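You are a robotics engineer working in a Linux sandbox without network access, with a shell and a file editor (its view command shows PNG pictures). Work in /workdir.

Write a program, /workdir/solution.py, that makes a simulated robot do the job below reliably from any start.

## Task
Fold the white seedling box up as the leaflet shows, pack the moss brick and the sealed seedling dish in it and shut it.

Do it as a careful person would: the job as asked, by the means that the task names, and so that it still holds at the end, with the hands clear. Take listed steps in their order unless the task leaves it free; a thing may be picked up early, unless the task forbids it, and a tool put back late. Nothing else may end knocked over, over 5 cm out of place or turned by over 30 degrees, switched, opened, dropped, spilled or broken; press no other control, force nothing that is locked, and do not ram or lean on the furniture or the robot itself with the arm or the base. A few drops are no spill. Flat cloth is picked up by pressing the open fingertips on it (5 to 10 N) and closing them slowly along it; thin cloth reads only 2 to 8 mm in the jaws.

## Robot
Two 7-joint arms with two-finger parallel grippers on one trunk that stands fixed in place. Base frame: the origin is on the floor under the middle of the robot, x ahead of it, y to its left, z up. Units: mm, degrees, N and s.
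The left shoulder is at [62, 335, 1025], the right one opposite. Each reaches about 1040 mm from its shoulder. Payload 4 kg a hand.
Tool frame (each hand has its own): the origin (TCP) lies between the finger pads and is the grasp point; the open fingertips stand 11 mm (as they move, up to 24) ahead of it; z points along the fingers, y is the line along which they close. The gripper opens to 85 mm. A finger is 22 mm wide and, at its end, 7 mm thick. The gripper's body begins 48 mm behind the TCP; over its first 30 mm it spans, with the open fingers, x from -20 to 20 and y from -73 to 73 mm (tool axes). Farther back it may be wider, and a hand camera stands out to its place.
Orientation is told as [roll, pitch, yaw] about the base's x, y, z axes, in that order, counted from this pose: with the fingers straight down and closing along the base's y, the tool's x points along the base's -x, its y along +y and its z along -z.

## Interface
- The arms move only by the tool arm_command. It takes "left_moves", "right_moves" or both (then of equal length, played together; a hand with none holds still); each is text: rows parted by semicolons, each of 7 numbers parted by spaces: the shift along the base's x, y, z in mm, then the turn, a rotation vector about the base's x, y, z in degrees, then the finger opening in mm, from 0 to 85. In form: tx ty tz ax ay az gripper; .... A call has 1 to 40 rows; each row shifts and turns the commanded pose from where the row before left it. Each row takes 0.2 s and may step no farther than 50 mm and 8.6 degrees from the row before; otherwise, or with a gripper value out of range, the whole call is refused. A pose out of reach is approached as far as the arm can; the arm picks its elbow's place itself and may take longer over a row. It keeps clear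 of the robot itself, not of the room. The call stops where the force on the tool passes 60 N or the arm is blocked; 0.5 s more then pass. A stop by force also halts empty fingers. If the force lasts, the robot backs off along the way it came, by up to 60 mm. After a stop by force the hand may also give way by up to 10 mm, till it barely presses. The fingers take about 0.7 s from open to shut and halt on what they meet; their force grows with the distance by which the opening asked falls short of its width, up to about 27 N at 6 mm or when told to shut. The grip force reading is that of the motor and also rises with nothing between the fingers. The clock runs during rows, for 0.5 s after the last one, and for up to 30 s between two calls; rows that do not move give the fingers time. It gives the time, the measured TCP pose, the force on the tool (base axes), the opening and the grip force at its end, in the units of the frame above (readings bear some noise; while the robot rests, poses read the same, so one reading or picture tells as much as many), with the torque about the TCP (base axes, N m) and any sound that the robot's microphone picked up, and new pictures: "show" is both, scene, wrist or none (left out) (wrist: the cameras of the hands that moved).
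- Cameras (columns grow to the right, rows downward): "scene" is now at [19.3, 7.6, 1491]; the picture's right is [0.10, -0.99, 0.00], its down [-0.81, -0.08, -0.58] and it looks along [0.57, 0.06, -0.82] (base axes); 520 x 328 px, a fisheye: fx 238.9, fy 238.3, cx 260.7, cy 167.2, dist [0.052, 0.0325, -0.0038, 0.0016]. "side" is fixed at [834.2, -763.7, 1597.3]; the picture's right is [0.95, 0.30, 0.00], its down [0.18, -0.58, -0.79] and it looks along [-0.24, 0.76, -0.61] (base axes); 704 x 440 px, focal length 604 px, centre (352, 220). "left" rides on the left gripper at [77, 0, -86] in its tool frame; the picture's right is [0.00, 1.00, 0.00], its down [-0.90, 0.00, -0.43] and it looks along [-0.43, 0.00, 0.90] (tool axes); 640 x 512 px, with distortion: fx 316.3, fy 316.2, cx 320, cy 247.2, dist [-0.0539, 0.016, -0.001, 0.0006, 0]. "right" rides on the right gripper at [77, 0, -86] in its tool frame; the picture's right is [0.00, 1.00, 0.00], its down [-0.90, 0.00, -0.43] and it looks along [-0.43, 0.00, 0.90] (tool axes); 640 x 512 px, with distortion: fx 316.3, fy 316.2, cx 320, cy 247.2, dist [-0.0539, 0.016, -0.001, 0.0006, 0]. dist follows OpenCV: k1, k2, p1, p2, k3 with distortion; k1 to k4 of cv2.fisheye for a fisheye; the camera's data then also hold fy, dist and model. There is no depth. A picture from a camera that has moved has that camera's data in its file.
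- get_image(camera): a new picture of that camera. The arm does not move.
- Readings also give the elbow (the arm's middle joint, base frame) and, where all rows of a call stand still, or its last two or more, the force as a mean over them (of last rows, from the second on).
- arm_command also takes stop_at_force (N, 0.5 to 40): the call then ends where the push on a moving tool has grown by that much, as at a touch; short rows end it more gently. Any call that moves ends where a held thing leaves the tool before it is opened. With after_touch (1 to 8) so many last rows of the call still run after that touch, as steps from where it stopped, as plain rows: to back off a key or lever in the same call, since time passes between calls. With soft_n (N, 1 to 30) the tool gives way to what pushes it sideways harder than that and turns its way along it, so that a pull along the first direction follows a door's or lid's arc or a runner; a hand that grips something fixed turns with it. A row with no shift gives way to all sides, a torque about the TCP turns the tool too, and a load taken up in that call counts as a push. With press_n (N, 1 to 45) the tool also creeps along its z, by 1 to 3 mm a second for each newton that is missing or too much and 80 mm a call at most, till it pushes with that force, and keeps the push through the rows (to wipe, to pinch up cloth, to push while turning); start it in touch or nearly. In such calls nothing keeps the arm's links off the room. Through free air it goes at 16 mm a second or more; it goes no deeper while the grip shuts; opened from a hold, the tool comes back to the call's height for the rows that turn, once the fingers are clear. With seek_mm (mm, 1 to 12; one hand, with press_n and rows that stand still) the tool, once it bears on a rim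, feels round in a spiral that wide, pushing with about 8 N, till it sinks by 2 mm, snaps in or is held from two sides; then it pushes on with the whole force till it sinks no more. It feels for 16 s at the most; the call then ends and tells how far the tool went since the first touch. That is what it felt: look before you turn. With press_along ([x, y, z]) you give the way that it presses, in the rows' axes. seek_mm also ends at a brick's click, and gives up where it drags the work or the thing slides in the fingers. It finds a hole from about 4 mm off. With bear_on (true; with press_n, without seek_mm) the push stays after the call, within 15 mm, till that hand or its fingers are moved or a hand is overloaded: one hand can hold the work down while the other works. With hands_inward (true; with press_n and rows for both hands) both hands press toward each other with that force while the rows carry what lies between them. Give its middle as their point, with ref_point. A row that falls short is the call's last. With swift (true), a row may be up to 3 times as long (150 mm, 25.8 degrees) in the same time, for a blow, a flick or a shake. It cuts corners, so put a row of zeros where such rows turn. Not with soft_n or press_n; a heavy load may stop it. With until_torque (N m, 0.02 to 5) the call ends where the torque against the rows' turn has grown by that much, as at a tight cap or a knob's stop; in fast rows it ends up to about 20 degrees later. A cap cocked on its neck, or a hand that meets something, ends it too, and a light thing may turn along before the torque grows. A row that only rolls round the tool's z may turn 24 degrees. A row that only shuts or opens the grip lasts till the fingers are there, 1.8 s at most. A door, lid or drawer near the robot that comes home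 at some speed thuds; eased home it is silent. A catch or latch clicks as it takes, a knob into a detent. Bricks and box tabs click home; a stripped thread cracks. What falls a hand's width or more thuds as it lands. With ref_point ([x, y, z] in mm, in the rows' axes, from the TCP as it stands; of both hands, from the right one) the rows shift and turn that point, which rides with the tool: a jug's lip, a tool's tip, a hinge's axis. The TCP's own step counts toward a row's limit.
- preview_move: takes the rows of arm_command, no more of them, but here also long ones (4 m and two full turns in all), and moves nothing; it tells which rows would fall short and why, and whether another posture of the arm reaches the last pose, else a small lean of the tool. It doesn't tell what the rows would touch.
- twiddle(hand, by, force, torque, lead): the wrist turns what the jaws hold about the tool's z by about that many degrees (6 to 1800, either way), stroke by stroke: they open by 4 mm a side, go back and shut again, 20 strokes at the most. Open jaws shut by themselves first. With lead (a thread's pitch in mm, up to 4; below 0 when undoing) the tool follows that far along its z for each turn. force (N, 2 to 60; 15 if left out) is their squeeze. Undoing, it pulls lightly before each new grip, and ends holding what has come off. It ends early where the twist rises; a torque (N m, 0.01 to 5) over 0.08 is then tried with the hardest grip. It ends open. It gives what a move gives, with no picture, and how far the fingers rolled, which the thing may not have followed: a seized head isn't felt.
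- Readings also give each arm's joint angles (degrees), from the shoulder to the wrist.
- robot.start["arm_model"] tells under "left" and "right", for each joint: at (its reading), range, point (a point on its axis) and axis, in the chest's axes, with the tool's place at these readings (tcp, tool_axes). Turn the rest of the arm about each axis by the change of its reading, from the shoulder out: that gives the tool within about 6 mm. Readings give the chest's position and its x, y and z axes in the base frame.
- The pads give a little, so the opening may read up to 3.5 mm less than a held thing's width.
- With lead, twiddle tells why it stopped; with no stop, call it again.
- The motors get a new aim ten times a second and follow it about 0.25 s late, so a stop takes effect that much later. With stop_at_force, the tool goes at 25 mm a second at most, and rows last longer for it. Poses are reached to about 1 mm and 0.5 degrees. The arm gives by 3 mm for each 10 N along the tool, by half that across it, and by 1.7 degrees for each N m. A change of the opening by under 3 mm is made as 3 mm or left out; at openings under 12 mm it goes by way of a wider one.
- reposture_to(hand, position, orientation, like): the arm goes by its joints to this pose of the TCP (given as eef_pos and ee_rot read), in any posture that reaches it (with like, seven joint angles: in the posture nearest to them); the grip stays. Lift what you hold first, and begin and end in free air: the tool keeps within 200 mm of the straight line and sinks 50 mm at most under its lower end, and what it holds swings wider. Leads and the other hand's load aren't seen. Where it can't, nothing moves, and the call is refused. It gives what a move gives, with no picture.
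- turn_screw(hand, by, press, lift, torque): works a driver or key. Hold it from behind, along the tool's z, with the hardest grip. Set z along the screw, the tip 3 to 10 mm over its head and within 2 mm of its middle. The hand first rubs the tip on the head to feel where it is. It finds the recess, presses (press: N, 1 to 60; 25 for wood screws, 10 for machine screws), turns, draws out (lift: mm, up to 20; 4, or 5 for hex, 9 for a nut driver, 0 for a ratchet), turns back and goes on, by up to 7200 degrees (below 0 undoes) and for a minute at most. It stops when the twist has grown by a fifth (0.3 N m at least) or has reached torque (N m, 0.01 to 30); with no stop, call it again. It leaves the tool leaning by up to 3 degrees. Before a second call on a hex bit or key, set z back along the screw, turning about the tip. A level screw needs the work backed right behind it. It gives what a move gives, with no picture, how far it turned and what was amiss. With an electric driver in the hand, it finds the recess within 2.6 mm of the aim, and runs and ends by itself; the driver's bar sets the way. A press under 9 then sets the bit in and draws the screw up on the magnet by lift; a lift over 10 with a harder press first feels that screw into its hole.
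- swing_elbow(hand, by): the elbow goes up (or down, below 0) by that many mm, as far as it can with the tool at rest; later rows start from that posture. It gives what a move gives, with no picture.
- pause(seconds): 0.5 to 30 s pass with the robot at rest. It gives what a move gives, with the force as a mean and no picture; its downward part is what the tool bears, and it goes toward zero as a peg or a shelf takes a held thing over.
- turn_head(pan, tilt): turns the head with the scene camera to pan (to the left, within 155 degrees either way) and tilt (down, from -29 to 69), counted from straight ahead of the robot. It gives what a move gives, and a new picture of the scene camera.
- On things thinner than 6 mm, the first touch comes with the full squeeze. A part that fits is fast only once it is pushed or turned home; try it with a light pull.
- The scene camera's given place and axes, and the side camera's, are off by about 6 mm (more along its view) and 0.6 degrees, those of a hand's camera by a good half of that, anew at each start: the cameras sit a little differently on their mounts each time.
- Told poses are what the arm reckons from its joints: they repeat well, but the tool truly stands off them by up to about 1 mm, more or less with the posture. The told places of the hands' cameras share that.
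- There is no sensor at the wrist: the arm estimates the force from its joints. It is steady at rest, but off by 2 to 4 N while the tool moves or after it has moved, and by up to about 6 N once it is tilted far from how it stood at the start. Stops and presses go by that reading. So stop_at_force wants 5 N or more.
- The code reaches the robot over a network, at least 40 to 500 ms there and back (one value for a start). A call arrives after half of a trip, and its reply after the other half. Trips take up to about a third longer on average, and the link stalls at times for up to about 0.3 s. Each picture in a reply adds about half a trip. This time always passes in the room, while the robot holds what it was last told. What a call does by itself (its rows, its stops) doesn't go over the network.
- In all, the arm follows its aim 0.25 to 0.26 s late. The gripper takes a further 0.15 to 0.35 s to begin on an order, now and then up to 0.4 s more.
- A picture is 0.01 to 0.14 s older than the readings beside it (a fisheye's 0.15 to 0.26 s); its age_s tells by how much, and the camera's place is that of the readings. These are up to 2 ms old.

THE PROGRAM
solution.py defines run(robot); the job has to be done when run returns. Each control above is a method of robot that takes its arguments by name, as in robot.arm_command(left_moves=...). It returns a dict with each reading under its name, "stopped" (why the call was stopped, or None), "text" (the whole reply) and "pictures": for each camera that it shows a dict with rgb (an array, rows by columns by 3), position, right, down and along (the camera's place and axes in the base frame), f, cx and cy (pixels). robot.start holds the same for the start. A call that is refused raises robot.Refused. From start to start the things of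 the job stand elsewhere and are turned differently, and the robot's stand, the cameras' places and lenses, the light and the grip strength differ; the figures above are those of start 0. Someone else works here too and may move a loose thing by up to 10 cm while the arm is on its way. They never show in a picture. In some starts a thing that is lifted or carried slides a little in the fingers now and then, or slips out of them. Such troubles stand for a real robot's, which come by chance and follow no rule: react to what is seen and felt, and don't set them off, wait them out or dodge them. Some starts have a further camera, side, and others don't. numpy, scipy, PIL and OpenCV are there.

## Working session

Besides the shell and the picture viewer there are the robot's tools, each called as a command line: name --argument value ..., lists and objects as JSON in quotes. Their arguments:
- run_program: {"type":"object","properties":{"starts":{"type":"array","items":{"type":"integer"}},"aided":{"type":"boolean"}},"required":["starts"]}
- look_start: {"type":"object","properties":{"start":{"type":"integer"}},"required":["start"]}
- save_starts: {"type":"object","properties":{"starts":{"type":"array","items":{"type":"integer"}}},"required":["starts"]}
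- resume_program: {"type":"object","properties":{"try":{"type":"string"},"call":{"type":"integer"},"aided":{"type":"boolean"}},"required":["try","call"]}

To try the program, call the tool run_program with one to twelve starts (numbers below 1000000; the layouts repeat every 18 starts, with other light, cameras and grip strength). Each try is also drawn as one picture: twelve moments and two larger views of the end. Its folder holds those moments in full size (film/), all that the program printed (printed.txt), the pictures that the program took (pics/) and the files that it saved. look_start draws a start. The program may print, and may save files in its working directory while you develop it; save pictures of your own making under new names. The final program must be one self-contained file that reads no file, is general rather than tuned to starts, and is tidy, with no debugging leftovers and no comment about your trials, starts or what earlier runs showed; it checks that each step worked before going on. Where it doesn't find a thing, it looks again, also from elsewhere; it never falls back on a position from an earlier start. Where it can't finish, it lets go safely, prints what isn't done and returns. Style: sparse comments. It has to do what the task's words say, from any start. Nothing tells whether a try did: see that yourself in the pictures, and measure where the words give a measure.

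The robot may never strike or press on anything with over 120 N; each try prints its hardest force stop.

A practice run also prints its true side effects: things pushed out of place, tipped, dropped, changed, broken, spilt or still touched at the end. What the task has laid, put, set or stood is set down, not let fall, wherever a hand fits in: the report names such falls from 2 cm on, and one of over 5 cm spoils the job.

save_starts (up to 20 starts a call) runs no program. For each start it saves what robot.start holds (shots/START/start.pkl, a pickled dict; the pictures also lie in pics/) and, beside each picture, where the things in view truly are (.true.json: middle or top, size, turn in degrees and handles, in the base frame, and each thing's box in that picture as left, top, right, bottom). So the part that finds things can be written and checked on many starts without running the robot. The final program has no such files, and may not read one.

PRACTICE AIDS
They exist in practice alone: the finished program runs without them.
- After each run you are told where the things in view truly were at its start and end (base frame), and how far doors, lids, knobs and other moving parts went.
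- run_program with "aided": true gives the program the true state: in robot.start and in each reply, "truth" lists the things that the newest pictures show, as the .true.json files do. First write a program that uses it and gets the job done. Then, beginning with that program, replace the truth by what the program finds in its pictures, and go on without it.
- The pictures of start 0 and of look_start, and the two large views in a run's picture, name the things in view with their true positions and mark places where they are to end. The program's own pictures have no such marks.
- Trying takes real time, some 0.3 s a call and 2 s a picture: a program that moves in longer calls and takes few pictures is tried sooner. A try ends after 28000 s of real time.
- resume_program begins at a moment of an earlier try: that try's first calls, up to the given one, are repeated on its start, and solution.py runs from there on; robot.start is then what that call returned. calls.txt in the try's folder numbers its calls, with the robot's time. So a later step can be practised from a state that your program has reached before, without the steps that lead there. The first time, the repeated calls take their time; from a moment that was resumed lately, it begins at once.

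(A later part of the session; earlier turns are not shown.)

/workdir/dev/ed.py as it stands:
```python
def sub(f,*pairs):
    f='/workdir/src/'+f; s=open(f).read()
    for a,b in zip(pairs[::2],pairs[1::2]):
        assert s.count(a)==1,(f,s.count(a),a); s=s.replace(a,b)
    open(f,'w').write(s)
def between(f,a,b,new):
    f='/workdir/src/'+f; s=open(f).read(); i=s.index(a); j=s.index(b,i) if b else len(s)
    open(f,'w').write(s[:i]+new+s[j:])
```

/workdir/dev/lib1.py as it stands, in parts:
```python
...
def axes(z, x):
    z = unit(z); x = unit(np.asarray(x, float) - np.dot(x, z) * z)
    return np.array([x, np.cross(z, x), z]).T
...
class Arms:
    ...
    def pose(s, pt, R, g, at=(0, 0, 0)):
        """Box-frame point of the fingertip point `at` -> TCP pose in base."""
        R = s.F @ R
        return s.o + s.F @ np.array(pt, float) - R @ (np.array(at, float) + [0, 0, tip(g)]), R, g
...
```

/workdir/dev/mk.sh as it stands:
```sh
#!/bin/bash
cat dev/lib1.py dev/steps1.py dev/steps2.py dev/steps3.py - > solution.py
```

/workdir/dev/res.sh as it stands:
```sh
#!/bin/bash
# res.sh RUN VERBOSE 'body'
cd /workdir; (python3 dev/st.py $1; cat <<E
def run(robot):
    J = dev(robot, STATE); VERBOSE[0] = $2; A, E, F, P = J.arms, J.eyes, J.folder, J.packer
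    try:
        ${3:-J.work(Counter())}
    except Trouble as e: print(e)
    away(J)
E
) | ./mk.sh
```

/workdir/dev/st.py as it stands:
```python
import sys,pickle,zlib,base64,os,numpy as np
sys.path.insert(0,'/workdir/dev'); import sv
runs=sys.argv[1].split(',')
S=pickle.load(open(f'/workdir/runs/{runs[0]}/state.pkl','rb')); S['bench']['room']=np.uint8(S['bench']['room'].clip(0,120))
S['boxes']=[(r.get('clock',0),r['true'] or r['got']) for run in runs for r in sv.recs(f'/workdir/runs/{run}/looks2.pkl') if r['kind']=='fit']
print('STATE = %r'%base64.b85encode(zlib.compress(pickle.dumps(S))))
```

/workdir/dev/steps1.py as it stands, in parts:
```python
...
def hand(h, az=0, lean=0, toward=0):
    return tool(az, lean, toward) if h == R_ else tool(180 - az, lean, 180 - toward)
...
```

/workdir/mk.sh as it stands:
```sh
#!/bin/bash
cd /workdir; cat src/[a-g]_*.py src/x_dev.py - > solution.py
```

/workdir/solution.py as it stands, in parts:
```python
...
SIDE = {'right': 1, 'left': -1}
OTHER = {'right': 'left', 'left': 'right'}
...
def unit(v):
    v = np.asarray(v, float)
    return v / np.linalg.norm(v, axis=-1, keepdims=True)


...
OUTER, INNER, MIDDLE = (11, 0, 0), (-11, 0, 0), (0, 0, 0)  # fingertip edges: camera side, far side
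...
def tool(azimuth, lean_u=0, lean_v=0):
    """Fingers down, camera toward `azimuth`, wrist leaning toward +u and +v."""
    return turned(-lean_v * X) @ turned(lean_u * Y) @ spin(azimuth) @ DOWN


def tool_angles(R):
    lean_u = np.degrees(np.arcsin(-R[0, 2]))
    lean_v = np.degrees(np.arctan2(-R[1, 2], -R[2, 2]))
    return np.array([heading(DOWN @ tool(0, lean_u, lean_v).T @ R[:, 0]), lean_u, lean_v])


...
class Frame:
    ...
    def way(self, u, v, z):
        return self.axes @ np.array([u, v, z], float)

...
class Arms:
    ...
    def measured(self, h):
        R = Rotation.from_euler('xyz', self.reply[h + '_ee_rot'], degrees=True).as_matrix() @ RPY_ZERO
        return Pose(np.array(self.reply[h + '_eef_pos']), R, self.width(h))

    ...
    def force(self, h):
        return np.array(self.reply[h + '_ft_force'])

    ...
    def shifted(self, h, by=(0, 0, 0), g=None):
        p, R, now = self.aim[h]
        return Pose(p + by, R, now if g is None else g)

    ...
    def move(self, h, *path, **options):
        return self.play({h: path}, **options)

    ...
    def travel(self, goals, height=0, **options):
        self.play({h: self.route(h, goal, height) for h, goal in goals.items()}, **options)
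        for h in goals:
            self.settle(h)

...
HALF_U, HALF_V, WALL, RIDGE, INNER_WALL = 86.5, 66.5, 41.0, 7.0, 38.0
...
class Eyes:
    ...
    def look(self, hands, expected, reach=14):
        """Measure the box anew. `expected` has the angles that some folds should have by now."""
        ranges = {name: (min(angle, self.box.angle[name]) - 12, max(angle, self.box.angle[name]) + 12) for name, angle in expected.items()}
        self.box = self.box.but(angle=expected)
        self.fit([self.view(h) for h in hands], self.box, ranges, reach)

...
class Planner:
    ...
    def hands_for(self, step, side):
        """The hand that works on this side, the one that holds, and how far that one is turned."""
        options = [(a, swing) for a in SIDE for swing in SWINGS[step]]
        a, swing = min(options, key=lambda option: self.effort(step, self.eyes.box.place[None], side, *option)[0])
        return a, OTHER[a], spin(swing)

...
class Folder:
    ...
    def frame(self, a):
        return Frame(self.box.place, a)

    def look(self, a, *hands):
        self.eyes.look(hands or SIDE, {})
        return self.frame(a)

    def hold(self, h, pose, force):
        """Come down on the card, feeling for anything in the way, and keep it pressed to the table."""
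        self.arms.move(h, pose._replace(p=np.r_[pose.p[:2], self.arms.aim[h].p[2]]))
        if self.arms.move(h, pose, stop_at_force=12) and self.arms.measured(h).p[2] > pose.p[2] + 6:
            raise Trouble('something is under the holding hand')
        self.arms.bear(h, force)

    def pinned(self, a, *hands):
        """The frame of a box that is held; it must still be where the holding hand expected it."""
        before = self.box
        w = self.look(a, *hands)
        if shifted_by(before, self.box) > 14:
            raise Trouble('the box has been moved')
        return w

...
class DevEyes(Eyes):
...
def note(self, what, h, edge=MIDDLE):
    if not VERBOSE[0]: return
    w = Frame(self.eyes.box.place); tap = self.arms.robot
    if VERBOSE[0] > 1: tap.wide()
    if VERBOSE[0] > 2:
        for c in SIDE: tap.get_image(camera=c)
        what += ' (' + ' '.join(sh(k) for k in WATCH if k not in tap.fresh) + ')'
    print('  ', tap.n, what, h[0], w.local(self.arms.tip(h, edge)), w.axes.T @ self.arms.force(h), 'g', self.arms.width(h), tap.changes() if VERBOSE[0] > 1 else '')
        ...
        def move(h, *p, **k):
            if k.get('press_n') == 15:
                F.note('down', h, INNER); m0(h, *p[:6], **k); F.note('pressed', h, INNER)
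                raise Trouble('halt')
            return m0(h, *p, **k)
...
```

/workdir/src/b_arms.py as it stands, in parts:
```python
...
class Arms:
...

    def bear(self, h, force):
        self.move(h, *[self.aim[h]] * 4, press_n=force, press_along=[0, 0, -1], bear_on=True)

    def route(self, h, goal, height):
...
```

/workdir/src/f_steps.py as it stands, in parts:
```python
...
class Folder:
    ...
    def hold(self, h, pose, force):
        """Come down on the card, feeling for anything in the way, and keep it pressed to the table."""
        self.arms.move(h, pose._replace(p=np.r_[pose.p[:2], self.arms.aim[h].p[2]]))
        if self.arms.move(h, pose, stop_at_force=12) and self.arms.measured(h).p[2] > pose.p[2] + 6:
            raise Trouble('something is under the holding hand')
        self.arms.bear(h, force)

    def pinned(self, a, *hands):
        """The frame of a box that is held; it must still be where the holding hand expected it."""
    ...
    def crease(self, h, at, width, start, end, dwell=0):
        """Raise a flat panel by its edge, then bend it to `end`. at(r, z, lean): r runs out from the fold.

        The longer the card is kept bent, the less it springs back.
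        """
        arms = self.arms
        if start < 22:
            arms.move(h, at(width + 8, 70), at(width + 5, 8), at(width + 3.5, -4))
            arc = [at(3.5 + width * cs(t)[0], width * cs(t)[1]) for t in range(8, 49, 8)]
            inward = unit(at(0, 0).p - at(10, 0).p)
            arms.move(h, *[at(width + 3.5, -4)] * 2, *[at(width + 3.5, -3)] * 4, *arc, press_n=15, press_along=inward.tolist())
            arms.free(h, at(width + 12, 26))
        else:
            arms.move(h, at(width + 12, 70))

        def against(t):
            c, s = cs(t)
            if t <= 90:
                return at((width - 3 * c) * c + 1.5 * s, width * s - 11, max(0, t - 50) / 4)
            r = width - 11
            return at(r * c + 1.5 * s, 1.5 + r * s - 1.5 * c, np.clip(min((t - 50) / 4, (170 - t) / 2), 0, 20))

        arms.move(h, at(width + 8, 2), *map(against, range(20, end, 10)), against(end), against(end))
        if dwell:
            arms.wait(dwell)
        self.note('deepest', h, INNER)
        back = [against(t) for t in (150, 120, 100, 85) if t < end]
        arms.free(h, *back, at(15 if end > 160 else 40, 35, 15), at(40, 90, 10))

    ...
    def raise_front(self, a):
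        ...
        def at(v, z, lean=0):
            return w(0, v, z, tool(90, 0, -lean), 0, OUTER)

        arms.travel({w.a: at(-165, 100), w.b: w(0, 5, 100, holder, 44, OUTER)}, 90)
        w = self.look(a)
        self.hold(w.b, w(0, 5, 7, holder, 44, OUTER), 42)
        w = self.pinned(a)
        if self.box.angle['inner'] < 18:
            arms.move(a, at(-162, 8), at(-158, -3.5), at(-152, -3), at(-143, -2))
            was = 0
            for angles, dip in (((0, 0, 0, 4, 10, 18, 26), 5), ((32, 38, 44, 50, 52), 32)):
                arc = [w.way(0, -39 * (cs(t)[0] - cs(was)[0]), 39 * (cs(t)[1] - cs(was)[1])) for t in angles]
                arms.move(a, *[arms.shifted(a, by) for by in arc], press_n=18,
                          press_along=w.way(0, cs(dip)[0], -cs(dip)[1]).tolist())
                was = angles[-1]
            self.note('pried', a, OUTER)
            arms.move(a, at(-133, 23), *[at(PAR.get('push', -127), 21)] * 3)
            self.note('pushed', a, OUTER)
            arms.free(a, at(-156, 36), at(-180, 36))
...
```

```bash
cd /workdir && cat src/d_vision.py src/d_wbench.py src/d_xeyes.py; cat dev/sv.py; ls runs | tail -8; nproc; free -g
```

```text
# ---------------------------------------------------------------- pictures

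CELL = 4
MAP_X, MAP_Y = np.meshgrid(np.arange(100, 1040, CELL), np.arange(-760, 760, CELL), indexing='ij')
MAP = np.dstack([MAP_X, MAP_Y, np.full(MAP_X.shape, TABLE)])


def blur(image, sigma):
    return cv2.GaussianBlur(image, (0, 0), sigma)


def sample(image, pixels):
    flat = np.float32(pixels).reshape(-1, 2)
    grid = np.pad(flat, ((0, -len(flat) % 1000 or 1000), (0, 0))).reshape(-1, 1000, 2)
    values = cv2.remap(image, grid, None, cv2.INTER_LINEAR, borderMode=cv2.BORDER_REPLICATE)
    return values.reshape(-1, *image.shape[2:])[:len(flat)].reshape(*pixels.shape[:-1], *image.shape[2:])


def steps(white, sigma):
    """The direction and relative height of the steps up in an image."""
    smooth = np.log(blur(white, sigma))
    return np.dstack(np.gradient(smooth)[::-1]) * np.float32(2.5 * sigma)


class View:
    """A picture and its camera. `spheres` (x, y, z, radius) stand for the arms, which hide what is behind them."""

    def __init__(self, name, picture, spheres, mount=np.zeros(6)):
        self.name, self.picture = name, picture
        self.rgb = picture['rgb'].astype(np.float32)
        self.white = np.maximum(self.rgb @ np.float32([-0.3, 0.4, 0.9]), 0) + 15
        self.remount(mount)
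        self.spheres = spheres[np.linalg.norm(spheres[:, :3] - self.eye, axis=1) > spheres[:, 3] + 5]
        self.slopes = {}

    def remount(self, mount):
        """Correct the told camera by a shift and a turn in its own axes."""
        told = np.array([self.picture[key] for key in ('right', 'down', 'along')])
        self.eye, self.axes = self.picture['position'] + mount[:3] @ told, turned(mount[3:]) @ told

    def pixels(self, points):
        c, k = self.picture, self.picture['dist']
        x, y, z = np.moveaxis((points - self.eye) @ self.axes.T, -1, 0)
        if c['model'] == 'fisheye':
            r = np.hypot(x, y) + 1e-9
            t = np.arctan2(r, z)
            scale = t * np.polyval([*k[3::-1], 1], t * t) / r
            a, b = x * scale, y * scale
        else:
            x, y = x / np.maximum(z, 1), y / np.maximum(z, 1)
            r2 = np.minimum(x * x + y * y, 4)
            scale = np.polyval([k[4], k[1], k[0], 1], r2) + 2 * k[2] * y + 2 * k[3] * x
            a, b = x * scale + k[3] * r2, y * scale + k[2] * r2
        return np.stack([c['cx'] + c['f'] * a, c['cy'] + c['fy'] * b], -1)

    def inside(self, pixels):
        return np.all((pixels > 5) & (pixels < np.array(self.white.shape[::-1]) - 6), -1)

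    def shows(self, points):
        ray, centres = points - self.eye, self.spheres[:, :3] - self.eye
        length = np.linalg.norm(ray, axis=-1, keepdims=True)
        along = (ray / length) @ centres.T
        foot = np.clip(along, 0, length)
        gap = (centres ** 2).sum(1) - 2 * foot * along + foot ** 2
        return self.inside(self.pixels(points)) & np.all(gap > self.spheres[:, 3] ** 2, -1)

    def scale(self, point):
        """Pixels to a millimetre at this point."""
        return self.picture['f'] / np.linalg.norm(point - self.eye, axis=-1)

    def support(self, pixels, outward, sigma):
        """From 0 to 1: how clearly the picture turns darker there in this direction."""
        sigma = max(1, round(sigma))
        if sigma not in self.slopes:
            self.slopes[sigma] = steps(self.white, sigma)
        slope = sample(self.slopes[sigma], pixels)
        across = -(slope * outward).sum(-1)
        along = np.abs(slope[..., 0] * outward[..., 1] - slope[..., 1] * outward[..., 0])
        return np.tanh(np.maximum(across - along, 0) / 0.25) * self.inside(pixels)

    def edge_near(self, pixels, outward, reach):
        """The nearest step from white to darker along each direction, and whether there is one."""
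        offsets = np.arange(-reach - 2, reach + 2.1, 0.5)
        along = outward[:, None, None, ::-1] * [1, -1] * np.array([-2, -1, 0, 1, 2])[:, None]
        line = sample(self.white, (pixels[:, None] + offsets[:, None] * outward[:, None])[:, :, None] + along).mean(2)
        drop = -ndimage.gaussian_filter1d(line, 1.6, order=1, mode='nearest') * 6 / line.max(1, keepdims=True)
        peak = (drop >= np.roll(drop, 1, 1)) & (drop >= np.roll(drop, -1, 1)) & (np.abs(offsets) <= reach)
        merit = np.where(peak, np.minimum(drop, 0.3) * (1 - 0.5 * np.abs(offsets) / reach), 0)
        rows, best = np.arange(len(pixels)), merit.argmax(1).clip(1, len(offsets) - 2)
        before, top, after = (drop[rows, best + d] for d in (-1, 0, 1))
        shift = offsets[best] + 0.25 * (before - after) / np.minimum(before - 2 * top + after, -1e-6)
        return pixels + shift[:, None] * outward, merit[rows, best] > 0.045


# ---------------------------------------------------------------- fitting the box

Edges = namedtuple('Edges', 'panel local points pixels outward')


def card_along(frames, eye, points):
    """For each point and panel, where the ray to the point meets the panel: 1 is at the point."""
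    R, t = frames
    start, way = np.einsum('kji,kj->ki', R, eye - t), np.einsum('kji,nj->nki', R, points - eye)
    share = -start[:, 2] / np.where(way[..., 2] == 0, 1e-9, way[..., 2])
    hit = start + share[..., None] * way
    hit[..., 2] = 1
    return np.where((np.einsum('nki,kei->nke', hit, HALF_PLANES) < 0.7).all(2) & (share > 0), share, np.inf)


def edges_in(view, box, names=NAMES):
    """The edge points of these panels at which the picture should turn from white to darker."""
    R, t = frames = box.frames()
    chosen = np.isin(EDGE_PANEL, [NAMES.index(name) for name in names])
    k, local, normal, across = (column[chosen] for column in (EDGE_PANEL, EDGE_POINT, EDGE_NORMAL, EDGE_ACROSS))
    face = np.sign(((view.eye - t) * R[:, :, 2]).sum(1))
    fold = across >= 0
    local = local + CARD / 2 * (face[k, None] * Z + 0.7 * fold[:, None] * normal)
    points, out = np.einsum('nij,nj->ni', R[k], local) + t[k], np.einsum('nij,nj->ni', R[k], normal)
    sight, scale = unit(view.eye - points), view.scale(points)
    tangent = np.cross(out, R[k, :, 2])
    beyond = np.cross(tangent, sight)
    beyond = unit(beyond * np.sign((beyond * out).sum(1, keepdims=True) + 1e-9))

    own = np.arange(len(NAMES)) == k[:, None]
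    hidden = (~own & (card_along(frames, view.eye, points) < 1 - 3 * scale[:, None] / view.picture['f'])).any(1)
    alone = np.isinf(card_along(frames, view.eye, points + 3 * beyond)).all(1)
    cut_shows = ~fold & (CARD * (sight * out).sum(1) * scale > 0.9)
    convex = (face[k] < 0) & ((R[k, :, 2] * R[across, :, 2]).sum(1) < 0.6)
    shaded = (face[across] < 0) & (R[k, 2, 2] < R[across, 2, 2] - 0.6)
    usable = np.where(fold, convex & (alone | shaded), alone | cut_shows | (across == -2))
    usable &= ~hidden & view.shows(points) & (np.linalg.norm(np.cross(tangent, sight), axis=1) > 0.4)

    pixels = view.pixels(points)
    run = unit(view.pixels(points + tangent) - pixels + 1e-9)
    outward = run[:, ::-1] * [1, -1]
    outward *= np.sign(((view.pixels(points + beyond) - pixels) * outward).sum(1, keepdims=True))
    return Edges(*(column[usable] for column in (k, local, points, pixels, outward)))


def middle(box):
    return np.r_[box.place[:2], TABLE] + spin(box.place[2]) @ (150 * Y if box.tipped else 0 * Y)


def search_place(views, box, reach=14):
    """The place nearby at which the box's edges are best seen."""
    line, centre = np.linspace(-reach, reach, 15 if reach < 20 else 27), middle(box)
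    shifts, turns = np.stack(np.meshgrid(line, line, [0]), -1).reshape(-1, 3), line / 2
    merit = -2 * ((shifts ** 2).sum(1) + 4 * turns[:, None] ** 2) / reach ** 2
    for view in views:
        edges = edges_in(view, box)
        points, outward = edges.points[::2], edges.outward[::2]
        for row, turn in zip(merit, turns):
            moved = (points - centre) @ spin(turn).T + centre + shifts[:, None]
            row += view.support(view.pixels(moved), outward, 0.7 * (line[1] - line[0]) * view.scale(centre)).sum(1)
    i, j = np.unravel_index(merit.argmax(), merit.shape)
    origin = centre + shifts[j] + spin(turns[i]) @ (np.r_[box.place[:2], TABLE] - centre)
    box = box.but([*origin[:2], box.place[2] + turns[i]])
    return search_place(views, box) if reach > 14 else box


def search_angle(views, box, name, low, high):
    """The angle of one fold at which the panels that it swings are best seen."""
    names = family(name)
    if name == 'back' and box.tipped:
        names = [other for other in NAMES if other not in names]
    angles = np.arange(max(low, -50 * ('ear' in name)), high + 1, 1 if name in ('back', 'lid') else 2.5)
    merit = -np.minimum(np.abs(angles - box.angle[name]) / 15, 1.5)
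    for i, angle in enumerate(angles):
        for view in views:
            edges = edges_in(view, box.but(angle={name: angle}), names)
            merit[i] += (view.support(edges.pixels, edges.outward, 1.4 * view.scale(middle(box))) - 0.35).sum()
    return box.but(angle={name: angles[merit.argmax()]})


def least_squares(residuals, x):
    """A few robust Gauss-Newton steps. `residuals` gives the misses of measurements and of priors."""
    for _ in range(4):
        misses, priors = residuals(x)
        now = np.r_[misses, priors]
        J = np.array([(np.concatenate(residuals(x + 0.01 * d)) - now) / 0.01 for d in np.eye(len(x))]).T
        weight = np.r_[1 / (1 + misses ** 2), np.ones(len(priors))]
        x = x - np.linalg.solve(J.T @ (J * weight[:, None]), J.T @ (weight * now))
    return x


def refine(views, box, mounts=None, reaches=(4, 2.5)):
    """Fit the place and the folds to the edges found nearby; with `mounts`, the cameras' mounts instead of the folds."""
    hinges = [] if mounts else HINGES
    first = np.r_[box.place, [box.angle[name] for name in hinges]]
    slack = np.r_[10, 10, 5, [0.3 if box.angle[name] < 6 else 2 for name in hinges]]
    x = first
    if mounts:
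        x = np.r_[first, np.ravel(list(mounts.values())), np.zeros(3 * len(views))]
        first = np.r_[first, np.zeros(len(x) - 3)]
        slack = np.r_[slack, np.ravel([MOUNT_SLACK[name] for name in mounts]), np.full(3 * len(views), 0.15)]

    def unpack(x):
        if mounts:
            mounts.update(zip(mounts, x[3:].reshape(-1, 3)[:2 * len(mounts)].reshape(-1, 6)))
            for view, sway in zip(views, x[-3 * len(views):].reshape(-1, 3)):
                view.remount(mounts[view.name] + np.r_[sway, 0, 0, 0])
        return box.but(x[:3], zip(hinges, x[3:]))

    def residuals(x):
        R, t = unpack(x).frames()
        misses = [((view.pixels(np.einsum('nij,nj->ni', R[e.panel], e.local) + t[e.panel]) - seen) * e.outward).sum(1)[found]
                  / max(1, 0.8 * view.scale(middle(box))) for view, e, seen, found in matches]
        return np.concatenate(misses), (x - first) / slack

    for reach in reaches:
        matches, now = [], unpack(x)
        for view in views:
            edges = edges_in(view, now)
            matches.append((view, edges, *view.edge_near(edges.pixels, edges.outward, max(2, reach * view.scale(middle(box))))))
        x = least_squares(residuals, x)
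    return unpack(x)


MOUNT_SLACK = {'scene': [2, 2, 3, 0.2, 0.2, 0.2], **dict.fromkeys(SIDE, [1, 1, 1.5, 0.1, 0.1, 0.1])}


def evidence(views, box):
    """For each panel, how many of its edge points should show, and how many do."""
    due, seen = np.zeros((2, len(NAMES)))
    for view in views:
        edges = edges_in(view, box)
        found = view.edge_near(edges.pixels, edges.outward, max(1.5, 1.5 * view.scale(middle(box))))[1]
        due += np.bincount(edges.panel, minlength=len(NAMES))
        seen += np.bincount(edges.panel[found], minlength=len(NAMES))
    return due, seen


def confirmed(views, box, share=0.6):
    due, seen = evidence(views, box)
    return seen.sum() > share * due.sum() + 10


def search_map(view, box):
    """The place anywhere on the table at which the box's outline is best seen, and how well."""
    slope = steps(sample(view.white, view.pixels(MAP)), 1.3)[..., ::-1] * np.float32(view.shows(MAP))[..., None]
    size = np.linalg.norm(slope, axis=2, keepdims=True) + 1e-6
    slope *= np.tanh(size / 0.2) / size
    unhidden, best, half = copy.copy(view), (-np.inf,), 80
    unhidden.spheres = view.spheres[:0]
    for yaw in range(-180, 180, 3):
        edges = edges_in(unhidden, box.but([*box.place[:2], yaw]))
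        ray = edges.points - view.eye
        feet = view.eye + ray * (TABLE - view.eye[2]) / ray[:, 2:]
        outward = unit(np.stack([((view.pixels(feet + d) - edges.pixels) * edges.outward).sum(1) for d in (X, Y)], 1))
        cells = np.round((feet[:, :2] - box.place[:2]) / CELL).astype(int).clip(-half, half) + half
        kernel = np.zeros((2 * half + 1, 2 * half + 1, 2), np.float32)
        np.add.at(kernel, tuple(cells.T), -outward / len(feet))
        merit = sum(cv2.filter2D(slope[..., k], -1, kernel[..., k], borderType=cv2.BORDER_CONSTANT) for k in (0, 1))
        i = np.unravel_index(merit.argmax(), merit.shape)
        best = max(best, (merit[i], MAP_X[i], MAP_Y[i], yaw))
    return box.but(best[1:]), best[0]


# ---------------------------------------------------------------- the table and what is on it

def item_contrasts(item, mean, u, v):
    """How far each part of the item's top differs, as it should, from its neighbour. 1 is clearly."""
    if item is BRICK:
        band = mean((np.abs(u) < 22) & (np.abs(v) < 24))
        for s in (-1, 1):
            beside = mean((np.abs(u) < 22) & (np.abs(s * v - 29) < 5))
            end = mean((np.abs(s * u - 30) < 7.5) & (np.abs(v) < 24))
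            around = mean((np.abs(s * u - 36) < 13) & (np.abs(v) < 35) & ((s * u > 37.5) | (np.abs(v) > 24)))
            yield from ((band - beside) @ [3, 0, 0], (band - end) @ [3, 0, 0], (end - around) @ [0, 4, 1])
    else:
        r, sector = np.hypot(u, v), (np.degrees(np.arctan2(v, u)) // 45) % 8
        for k in range(8):
            change = mean((sector == k) & (r > 13) & (r < 25)) - mean((sector == k) & (r > 26) & (r < 36))
            yield change @ [5, 1.5, 0] + np.abs(change[..., 2])


def item_merits(view, item, grid, cell, yaws):
    """Mean and least contrast for each yaw and cell; nan where the view does not show it."""
    shown = np.float32(view.shows(grid))[..., None]
    tint = np.log(sample(view.rgb, view.pixels(grid)) + 8) @ np.float32([[-1, 0, 0.3], [1, 1, 0.5], [0, -1, 0.2]])
    layers = np.dstack([tint * shown, shown])
    x, y = np.meshgrid(*[np.arange(-56, 57, cell)] * 2, indexing='ij')

    def mean(mask):
        sums = cv2.filter2D(layers, -1, np.float32(mask / mask.sum()), borderType=cv2.BORDER_CONSTANT)
        return np.where(sums[..., 3:] > 0.6, sums[..., :3] / np.maximum(sums[..., 3:], 0.6), np.nan)

    contrasts = np.array([list(item_contrasts(item, mean, c * x + s * y, c * y - s * x)) for c, s in map(cs, yaws)])
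    contrasts = 1.5 * np.tanh(contrasts / 1.5)
    return contrasts.mean(1), contrasts.min(1)


def search_item(views, item, centre, reach, cell, yaws=range(0, 180, 12), floor=0, avoid=()):
< truncated lines 296-298 >
...arange(-((reach + 56) // cell), (reach + 56) // cell + 1) * cell
    height = TABLE + floor + ITEM_HEIGHT - (0 if item is BRICK else 3)
    grid = np.dstack([*np.meshgrid(centre[0] + line, centre[1] + line, indexing='ij'), np.full((len(line),) * 2, height)])
    merits = np.array([item_merits(view, item, grid, cell, yaws) for view in views])
    mean, least = np.nansum(merits, 0) / (np.isfinite(merits).sum(0) + 0.5 * (len(views) > 1) + 1e-6)
    away = np.linalg.norm(grid[..., :2] - centre[:2], axis=2)
    merit = np.where(away <= reach, mean + 0.5 * least - away / 2000, -np.inf)
    for spot in avoid:
        merit[:, np.linalg.norm(grid[..., :2] - spot[:2], axis=2) < 35] = -np.inf
    k, i, j = np.unravel_index(merit.argmax(), merit.shape)
    return np.array([*grid[i, j, :2], yaws[k]]), least[k, i, j]


def item_gap(xy, spots):
    """How far these points are from the nearest of the items."""
    gap = np.full(xy.shape[:-1], 999.0)
    for item, spot in spots.items():
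        local = np.abs((xy - spot[:2]) @ spin(spot[2])[:2, :2])
        core, radius = (np.array([item.length, item.width]) / 2 - 4, 4) if item is BRICK else (0, item.width / 2)
        gap = np.minimum(gap, np.linalg.norm(np.maximum(local - core, 0), axis=-1) - radius)
    return gap


def to_cells(xy):
    return (xy - MAP[0, 0, :2]) / CELL


def footprint(box):
    mask = np.zeros(MAP_X.shape, np.uint8)
    for panel, R, t in zip(PANELS.values(), *box.frames()):
        corners = np.array(panel.corners) @ R[:2, :2].T + t[:2]
        cv2.fillConvexPoly(mask, np.int32(to_cells(corners)[:, ::-1].round()), 1)
    return mask > 0


def best_run(values):
    """Start and end of the stretch with the greatest sum."""
    total = np.r_[0, np.cumsum(values)]
    end = (total - np.minimum.accumulate(total)).argmax()
    return total[:end + 1].argmin(), end


class Bench:
    """The table's edges and what stands on it. Its bare top is where views from different places agree."""

    def __init__(self, views, box, spots):
        shown = np.float32([view.shows(MAP) for view in views])
        logs = np.array([np.log(sample(blur(view.rgb, 1), view.pixels(MAP)) + 10) for view in views])
        agreement, slopes = self.agreement(logs.mean(3), shown)
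        card = ndimage.binary_dilation(footprint(box), iterations=2)
        grain = np.angle(np.sum(np.exp(4j * np.arctan2(slopes[..., 1], slopes[..., 0])) * (agreement > 0.5) * ~card), deg=True) / 4
        merit = np.where(card, 0.05, agreement - 0.3)
        _, self.normals, self.offsets = max((self.rectangle(merit, grain + turn) for turn in range(-8, 9, 2)), key=lambda found: found[0])
        outside = MAP[..., :2] @ self.normals.T - self.offsets
        bands = [(np.abs(outside[..., k] - 60) < 40) & (np.delete(outside, k, 2).max(2) < 0) & ~card for k in range(4)]
        brinks = self.normals[:, 0] < [0.3 if np.sum(agreement[band] - 0.14) <= 0 else -0.3 for band in bands]
        for k in np.flatnonzero(brinks):
            self.sharpen(k, logs, shown * ~card)
        outside = MAP[..., :2] @ self.normals.T - self.offsets
        bare = (agreement > 0.6) & (outside.max(2) < 0) & ~card
        tints = np.diff(logs, axis=3)
        odd = [np.linalg.norm(tint - np.median(tint[bare & (seen > 0)], 0), axis=2) > 0.12 for tint, seen in zip(tints, shown)]
        odd = ((odd * shown).sum(0) > 0.65 * shown.sum(0)) & (agreement < 0.7) & (outside.max(2) < -4)
        raised = ndimage.binary_opening((agreement < 0.2) & (outside.max(2) < -20), np.ones((5, 5)))
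        to_items = item_gap(MAP[..., :2], spots)
        things = ndimage.binary_opening((odd | raised) & ~card & (to_items > 22), np.ones((3, 3)))
        known = (outside[..., ~brinks] < 0).all(2) | (to_items < 35)
        self.room = np.float32(CELL * ndimage.distance_transform_edt(known & ~things))

    def sharpen(self, k, logs, shown):
        """Move one edge onto the line nearby at which all views change colour."""
        normal, along = self.normals[k].copy(), self.normals[(k + 1) % 4]
        ends = -self.offsets[(k + 3) % 4], self.offsets[(k + 1) % 4]
        centre = normal * self.offsets[k] + along * np.mean(ends)
        run = np.arange(ends[0], ends[1], CELL) - np.mean(ends)
        shifts, best = np.arange(-35, 36, 2), -np.inf
        for turn in np.arange(-4, 4.1, 0.5):
            n, t = spin(turn)[:2, :2] @ normal, spin(turn)[:2, :2] @ along
            cells = to_cells(centre + shifts[:, None, None] * n + run[:, None] * t)[..., ::-1]
            change = np.array([sample(log, cells + 0.7 * n[::-1]) - sample(log, cells - 0.7 * n[::-1]) for log in logs])
            weight = np.array([sample(seen, cells) for seen in shown])
            merit = (np.minimum(np.linalg.norm(change, axis=3), 0.25) * weight).sum((0, 2)) / (weight.sum((0, 2)) + 1)
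            if merit.max() > best:
                best, self.normals[k], self.offsets[k] = merit.max(), n, centre @ n + shifts[merit.argmax()]

    @staticmethod
    def agreement(greys, shown):
        slopes = np.array([np.dstack(np.gradient(blur(grey, 0.7) - blur(grey, 2))) for grey in greys])
        power = (slopes ** 2).sum(3)
        slopes *= (shown / np.sqrt(power + 0.3 * np.array([blur(p, 1.5) for p in power]) + 1e-8))[..., None]
        own = (slopes ** 2).sum((0, 3))
        shared = blur((slopes.sum(0) ** 2).sum(2) - own, 1.5)
        return shared / (blur(own * np.maximum(shown.sum(0) - 1, 0), 1.5) + 0.5), slopes.sum(0)

    @staticmethod
    def rectangle(merit, angle):
        """The most merit that a rectangle at this angle holds, and its normals and offsets."""
        axes = spin(angle)[:2, :2].T
        bins = np.round(MAP[..., :2] @ axes.T / CELL).astype(int).reshape(-1, 2)
        low = bins.min(0)
        turned_map = np.zeros(bins.max(0) - low + 1)
        np.add.at(turned_map, tuple((bins - low).T), merit.ravel())
        peak = np.unravel_index(blur(turned_map, 12).argmax(), turned_map.shape)
        across = (max(0, peak[1] - 20), peak[1] + 20)
        for _ in range(3):
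            along = best_run(turned_map[:, slice(*across)].sum(1))
            across = best_run(turned_map[slice(*along)].sum(0))
        start, end = (np.array([along, across]).T + low - 0.5) * CELL
        return turned_map[slice(*along), slice(*across)].sum(), np.vstack([axes, -axes]), np.r_[end, -start]

    def inset(self, xy):
        """How far these points are inside the table's edges."""
        return (self.offsets - xy @ self.normals.T).min(-1)

    def clearance(self, xy):
        """How far these points are from the other things on the table."""
        return sample(self.room, to_cells(xy)[..., ::-1])


# ---------------------------------------------------------------- keeping track

CALIBRATION_TOUR = (-70, 420), (20, 320), (110, 320)  # the camera's azimuth and distance
SHORT_TOUR = (-20, 340), (110, 340)


def shifted_by(before, after):
    """The farthest that a corner of the tray has gone."""
    return np.linalg.norm(middle(after) - middle(before)) + 1.9 * abs(wrap(after.place[2] - before.place[2]))


class Eyes:
    """Knows where the box and the items are."""

    def __init__(self, arms):
        self.arms, self.robot = arms, arms.robot
        self.mounts = {name: np.zeros(6) for name in MOUNT_SLACK}
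        self.box, self.bench = Box((500, 0, -90)), None
        self.spots, self.packed = {}, set()

    def view(self, name):
        picture = self.robot.get_image(camera=name)['pictures'][name]
        return View(name, picture, self.arms.spheres(), self.mounts[name])

    def head_views(self):
        """With the hands out of the way: ahead, then to either side."""
        self.arms.park(*SIDE)
        for pan in (0, -40, 40):
            picture = self.robot.turn_head(pan=pan, tilt=55)['pictures']['scene']
            yield View('scene', picture, self.arms.spheres(), self.mounts['scene'])

    def spot_box(self):
        ways = (False, True) if self.box.angle['back'] > 15 and self.box.angle['lid'] < 60 else (False,)
        for view in self.head_views():
            box, merit = max((search_map(view, Box(self.box.place, self.box.angle, tipped)) for tipped in ways),
                             key=lambda found: found[1])
            if merit > 0.4:
                return view, box
        raise Trouble('the box is not to be seen')

    def tour(self, target, stops):
        views = []
        for h in SIDE:
            for azimuth, distance in stops:
                self.arms.travel({h: self.arms.viewpoint(h, target, SIDE[h] * azimuth, distance)}, 200)
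                views.append(self.view(h))
            self.arms.park(h)
        return views

    def survey(self):
        """Find the flat blank, calibrate the cameras on it, and map the table."""
        head, box = self.spot_box()
        views = [head, *self.tour(middle(box) + spin(box.place[2]) @ (40 * Y), CALIBRATION_TOUR)]
        mounts = dict(self.mounts)
        box = refine(views, search_place(views[1:], box, 24), mounts, (14, 14, 8, 4, 2))
        if not all(confirmed([view], box, 0.7) for view in views):
            raise Trouble('the box has been moved')
        self.box, self.mounts, self.spots = box, mounts, {}
        for item, seen_in in ((BRICK, views[:1]), (DISH, views)):
            self.spots[item] = search_item(seen_in, item, np.array([550, -100]), 600, 4, avoid=self.spots.values())[0]
        self.bench = Bench(views, box, self.spots)

    def fit(self, views, box, ranges, reach=14):
        box = search_place(views, box, reach)
        for name, (low, high) in ranges.items():
            box = search_angle(views, box, name, low, high)
        box = refine(views, box)
        if not confirmed(views, box):
            raise Trouble('the box is not as expected')
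        self.box = box

    def look(self, hands, expected, reach=14):
        """Measure the box anew. `expected` has the angles that some folds should have by now."""
        ranges = {name: (min(angle, self.box.angle[name]) - 12, max(angle, self.box.angle[name]) + 12) for name, angle in expected.items()}
        self.box = self.box.but(angle=expected)
        self.fit([self.view(h) for h in hands], self.box, ranges, reach)

    def relocate(self):
        _, box = self.spot_box()
        self.fit(self.tour(middle(box), SHORT_TOUR), box, dict.fromkeys(HINGES, (0, 105)))

    def loose(self):
        return {item: spot for item, spot in self.spots.items() if item not in self.packed}

    def search(self, views, item, reach, cell):
        spot, others = self.spots[item], [spot for other, spot in self.spots.items() if other is not item]
        floor = CARD * (self.box.outside_tray(spot[:2]) < 0)
        spot, _ = search_item(views, item, spot, reach, cell, floor=floor, avoid=others)
        return search_item(views, item, spot, 2 * cell, 1.5, spot[2] + np.arange(-8, 9, 2), floor)

    def find(self, item, h):
        """Measure an item from the hand above it. If it is gone, look for it from several places."""
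        spot, contrast = self.search([self.view(h)], item, 24, 3)
        if contrast > 0.25:
            self.spots[item] = spot
            return spot
        views = [next(self.head_views()), *self.tour(np.r_[self.spots[item][:2], TABLE], SHORT_TOUR)]
        for reach in (170, 600):
            spot, contrast = self.search(views, item, reach, 4)
            if contrast > 0.1:
                self.spots[item] = spot
                break
        raise Trouble('the %s was not where it had been' % item.name)
import pickle,cv2,numpy as np,glob,re
def survey(n):
    f=sorted(glob.glob(f'/workdir/runs/*_start{n}/survey.pkl'))[-1]
    P=pickle.load(open(f,'rb'))
    for p in P: p['rgb']=cv2.imdecode(p['rgb'],1)
    return P
def recs(f):
    with open(f,'rb') as f:
        while True:
            try: yield pickle.load(f)
            except EOFError: return
def sheet(ims,cols,w,name):
    ims=[cv2.resize(i,(w,int(w*ims[-1].shape[0]/ims[-1].shape[1])),interpolation=cv2.INTER_AREA) for i in ims]
    ims=[np.dstack([i]*3) if i.ndim==2 else i for i in ims]
    while len(ims)%cols: ims.append(ims[0]*0)
    cv2.imwrite('/workdir/tmp/'+name,np.vstack([np.hstack(ims[i:i+cols]) for i in range(0,len(ims),cols)])[:,:,::-1])
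def lib():
    import types
    src=''.join(open(f).read() for f in sorted(glob.glob('/workdir/src/[a-g]_*.py')))
    open('/workdir/tmp/lib_all.py','w').write(src)
    import sys; sys.path.insert(0,'/workdir/tmp'); import lib_all; return lib_all
TRUE={0:(496,175,-43),1:(604,85,77),2:(450,-210,-100),3:(434,136,-75),4:(535,-4,-8),5:(435,-34,-76),6:(493,127,106),7:(413,76,-58),8:(419,98,-78),9:(417,98,-89),10:(423,139,-52),11:(498,238,-63),12:(451,204,-21),13:(478,129,-78),14:(516,142,-24),15:(420,136,-107),16:(383,-232,-115),17:(589,48,-42)}
SURV=[19,20,22,24,7,29,12,33,16]
def arms_of(M,n):
    class R: pass
    r=R(); r.start=pickle.load(open(f'/workdir/shots/{n%18}/start.pkl','rb')); return M.Arms(r)
def survey_views(M,n):
    A=arms_of(M,n); V=[]
    for p in survey(n):
        S=[]
        for h in M.SIDE:
            sh,e,w=np.c_[A.linkage[h].forward(p['joints'][h])[2][1::2],[60,60,55]]
            S+=[M.hand_spheres(M.Pose(*p['hands'][h])),np.linspace(sh,e,7),np.linspace(e,w,6)]
        V.append(M.View(p['name'],p,np.vstack(S)))
    return V
def draw(M,view,box,s=1,reach=1.5):
    im=cv2.resize(view.picture['rgb'],None,fx=s,fy=s,interpolation=cv2.INTER_CUBIC)
    e=M.edges_in(view,box)
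    if len(e.pixels):
        q,f=view.edge_near(e.pixels,e.outward,max(1.5,reach*view.scale(M.middle(box))))
        for p,ok in zip(e.pixels,f): cv2.circle(im,tuple(np.round(((p+.5)*s-.5)*16).astype(int)),22,(0,200,0) if ok else (255,0,0),-1,cv2.LINE_AA,4)
    return im
np.set_printoptions(precision=2,suppress=True,linewidth=200)
def calibrated(M,n):
    V=survey_views(M,n); f=f'/workdir/tmp/cal{n}.pkl'
    import os
    if not os.path.exists(f):
        mounts={k:np.zeros(6) for k in ('left','right','scene')}
        b=M.refine(V[:1]+V[3:],M.Box(TRUE[n%18]),mounts,(14,8,4,2)); pickle.dump((mounts,b.place),open(f,'wb'))
    mounts,pl=pickle.load(open(f,'rb'))
    for v in V: v.remount(mounts[v.name])
    return V,M.Box(pl)
def up(im): return np.ascontiguousarray(im[::-1,::-1])
def job_from(M,run,n,k=-1):
    class R:
        class Refused(Exception): pass
    r=R(); r.start=pickle.load(open(f'/workdir/shots/{n%18}/start.pkl','rb')); J=M.Job(r); E=J.eyes
    S=pickle.load(open(f'/workdir/runs/{run}/state.pkl','rb')); E.mounts=S['mounts']; E.bench=M.Bench.__new__(M.Bench); E.bench.__dict__.update(S['bench'])
    E.spots={i:S['spots'][i.name] for i in (M.BRICK,M.DISH)}
    return J
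111_start33
112_start33
113_start33
114_start22
115_start22
116_start22
117_start22
118_start22
2
               total        used        free      shared  buff/cache   available
Mem:               3           0           3           0           0           3
Swap:              0           0           0
```

```bash
cd /workdir && cat > tmp/body1.txt <<'E'
side='left'; (a, b, swing), w = J.planner.hands_for('sides', side), F.frame(side); print(a, b)
        holder = swing @ tool(180, -22)
        A.travel({a: w(150, 0, 100, tool(0)), b: w(-35, 0, 90, holder, 50, OUTER)}, 85)
        w = F.look(side); F.hold(b, w(-35, 0, 7, holder, 50, OUTER), 36); w = F.pinned(side, a)
        at = lambda r, z, lean=0: w(HALF_U + r, 0, z, tool(0, lean), 0, INNER); width = WALL
        A.move(a, at(width + 8, 70), at(width + 5, 8), at(width + 3.5, -4))
        inward = unit(at(0, 0).p - at(10, 0).p)
        def N(t): F.note(t + ' %s' % tool_angles(w.axes.T @ A.measured(a).R @ np.diag([1, SIDE[side], 1])) + ' hold %s' % (w.axes.T @ A.force(b)), a, INNER)
        A.move(a, *[at(width + 3.5, -4)] * 2, *[at(width + 3.5, -3)] * 4, press_n=15, press_along=inward.tolist()); N('pressed')
        for dz, du in ((1.5, 0), (1.5, 0), (1.5, 0), (1.5, .3), (2, .4), (3, .8), (4, 1.5)):
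            A.move(a, A.shifted(a, w.way(-du, 0, dz)), press_n=15, press_along=inward.tolist()); N('up')
E
dev/res.sh 114_start22 2 "$(cat tmp/body1.txt)" && python3 -m py_compile solution.py && echo ok
```

```text
ok
```

resume_program --try "runs/114_start22" --call 27 --aided true

```text
start 22: the program ran to its end; ended at 118 s after 19 calls; force stops 1, the hardest at 60 N; side effects: seedling box is still touched; picture: runs/119_start22/film.png
truly, at the start (base frame, mm): white seedling box middle [535.0, -4.0, 741.0], turned -8.0 degrees; moss brick middle [497.0, -197.0, 748.0], turned -144.0 degrees; white seedling box inside top [536.0, -2.0, 743.0], turned -8.0 degrees; sealed seedling dish middle [643.0, -217.0, 748.0], turned 85.0 degrees; white seedling box lid middle [559.0, 164.0, 741.0], turned to -0.0 degrees (shut 90.0, open 0.0); white seedling box back wall middle [547.0, 83.0, 741.0], turned to -0.0 degrees (shut 90.0, open 0.0); white seedling box left lid wing middle [463.0, 180.0, 741.0], turned to 0.0 degrees (shut 90.0, open 0.0); white seedling box left back ear middle [441.0, 97.0, 741.0], turned to 0.0 degrees (shut 90.0, open 0.0); white seedling box lid flap middle [569.0, 241.0, 741.0], turned to 0.0 degrees (shut 90.0, open 0.0); white seedling box right lid wing middle [655.0, 153.0, 741.0], turned to 0.0 degrees (shut 90.0, open 0.0); white seedling box right back ear middle [653.0, 67.0, 741.0], turned to 0.0 degrees (shut 90.0, open 0.0); white seedling box left side middle [429.0, 11.0, 741.0], turned to 0.0 degrees (shut 90.0, open 0.0); white seedling box right side middle [641.0, -18.0, 741.0], turned to 0.0 degrees (shut 90.0, open 0.0); box leaflet middle [779.0, 263.0, 873.0], turned -47.0 degrees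; white seedling box front wall middle [523.0, -90.0, 741.0], turned to -0.0 degrees (shut 90.0, open 0.0); white seedling box left front ear middle [417.0, -77.0, 741.0], turned to -0.0 degrees (shut 90.0, open 0.0)
truly, at the end (base frame, mm): white seedling box middle [545.0, 14.0, 741.0], turned -8.0 degrees; moss brick middle [497.0, -197.0, 748.0], turned -144.0 degrees; white seedling box inside top [545.0, 16.0, 743.0], turned -8.0 degrees; sealed seedling dish middle [643.0, -217.0, 748.0], turned 85.0 degrees; white seedling box left side middle [439.0, 29.0, 742.0], turned to 0.1 degrees (shut 90.0, open 0.0); white seedling box right side middle [651.0, -1.0, 742.0], turned to 0.3 degrees (shut 90.0, open 0.0); white seedling box left front ear middle [426.0, -59.0, 742.0], turned to -0.0 degrees (shut 90.0, open 0.0); white seedling box back wall middle [557.0, 100.0, 742.0], turned to 0.1 degrees (shut 90.0, open 0.0); white seedling box front wall middle [532.0, -72.0, 742.0], turned to 0.1 degrees (shut 90.0, open 0.0); white seedling box left back ear middle [451.0, 115.0, 742.0], turned to 0.4 degrees (shut 90.0, open 0.0); white seedling box right back ear middle [663.0, 84.0, 742.0], turned to 0.4 degrees (shut 90.0, open 0.0); white seedling box wall top middle [529.0, -96.0, 742.0], turned to -0.0 degrees (shut 90.0, open 0.0); white seedling box right front ear middle [638.0, -89.0, 742.0], turned to 0.2 degrees (shut 90.0, open 0.0); white seedling box inner wall middle [525.0, -119.0, 742.0], turned to -0.0 degrees (shut 90.0, open 0.0); white seedling box lid middle [569.0, 182.0, 742.0], turned to -0.1 degrees (shut 90.0, open 0.0); white seedling box left lid wing middle [473.0, 198.0, 742.0], turned to 0.0 degrees (shut 90.0, open 0.0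)
truly, parts that move: white seedling box lid turns from 90 (shut) to 0 (open) degrees: -0 at the start, -0.1 to -0 on the way, -0.1 at the end; white seedling box back wall turns from 90 (shut) to 0 (open) degrees: -0 at the start, -0 to 0.1 on the way, 0.1 at the end; white seedling box left lid wing turns from 90 (shut) to 0 (open) degrees: 0 at the start, 0 to 0 on the way, 0 at the end; white seedling box left back ear turns from 90 (shut) to 0 (open) degrees: 0 at the start, 0 to 0.4 on the way, 0.4 at the end; white seedling box lid flap turns from 90 (shut) to 0 (open) degrees: 0 at the start, 0 to 0 on the way, 0 at the end; white seedling box right lid wing turns from 90 (shut) to 0 (open) degrees: 0 at the start, 0 to 0 on the way, 0 at the end; white seedling box right back ear turns from 90 (shut) to 0 (open) degrees: 0 at the start, 0 to 0.4 on the way, 0.4 at the end; white seedling box left side turns from 90 (shut) to 0 (open) degrees: 0 at the start, 0 to 0.2 on the way, 0.1 at the end
left right
   4 @538,13,-8 
   11 pressed [ 0.5 -0.8 -0. ] hold [ 4.  -6.5 34.7] l [-125.6   -1.9   -0.4] [-13.9   1.9   8.3] g 0.0 
   13 up [ 0.5 -1.  -0. ] hold [ 3.5 -6.2 35. ] l [-125.4   -1.9   -0.3] [-13.8   1.3   6.7] g 0.0 @540,14,-8 
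   15 up [ 0.5 -1.  -0.1] hold [ 2.7 -5.8 34.9] l [-124.8   -1.5   -0.1] [-12.8   0.8   2.4] g 0.0 
   17 up [ 0.5 -1.1 -0.1] hold [ 1.7 -5.3 34.5] l [-124.1   -1.4   -0.3] [-11.9   0.6   0.6] g 0.0 
  STOP 18 stopped in row 1 (right hand): the force on the tool passed its limit at 60 N (the reading
stopped in row 1 (right hand): the force on the tool passed its limit at 60 N (the readings are from after the stop); the commanded pose is now the measured one
```

```bash
cd /workdir && cp -r src dev/src_bak5 && python3 - <<'E'
import sys; sys.path.insert(0,'dev')
from ed import *
sub('b_arms.py','''    def bear(self, h, force):
        self.move(h, *[self.aim[h]] * 4, press_n=force, press_along=[0, 0, -1], bear_on=True)
''','''    def bear(self, h, force, shear=(0, 0, 0)):
        rows = [self.shifted(h, share * np.array(shear)) for share in (0, 0, 0, 0.5, 1, 1)]
        self.move(h, *rows, press_n=force, press_along=[0, 0, -1], bear_on=True)
''')
sub('f_steps.py','''        """Come down on the card, feeling for anything in the way, and keep it pressed to the table."""''','''        """Come down on the card, feeling for anything in the way, and keep it pressed down, braced against the other hand."""''')
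sub('f_steps.py','''        self.arms.bear(h, force)

    def pinned''','''        self.arms.bear(h, force, PAR.get('shear', 4) * unit((self.arms.aim[OTHER[h]].p - pose.p) * [1, 1, 0]))

    def pinned''')
sub('f_steps.py','''            arms.move(h, *[at(width + 3.5, -4)] * 2, *[at(width + 3.5, -3)] * 4, *arc, press_n=15, press_along=inward.tolist())
''','''            self.note('down %s' % arms.force(OTHER[h]), h, INNER)
            unload = [at(width + 3.5, z) for z in (-4, -4, -3, -3, -2, -1.3, -0.6, 0, 1, 2.5)]
            arms.move(h, *unload, *arc, press_n=15, press_along=inward.tolist())
            self.note('pried %s' % arms.force(OTHER[h]), h, INNER)
''')
sub('f_steps.py','''            arms.move(a, at(-162, 8), at(-158, -3.5), at(-152, -3), at(-143, -2))
            was = 0
            for angles, dip in (((0, 0, 0, 4, 10, 18, 26), 5), ((32, 38, 44, 50, 52), 32)):''','''            arms.move(a, at(-162, 8), at(-158, -3.5), at(-153, -3), at(-150, -2))
            self.note('down', a, OUTER)
            was = 0
            for angles, dip in (((0, 0, 0, 0, 0, 2, 4, 7, 12, 18, 26), 5), ((32, 38, 44, 50, 52), 32)):''')
E
dev/res.sh 114_start22 2 "J.arrange = lambda s: None; [F.fold_side(h) for h in ('left',)]" && python3 -m py_compile solution.py && echo ok
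```

```text
ok
```

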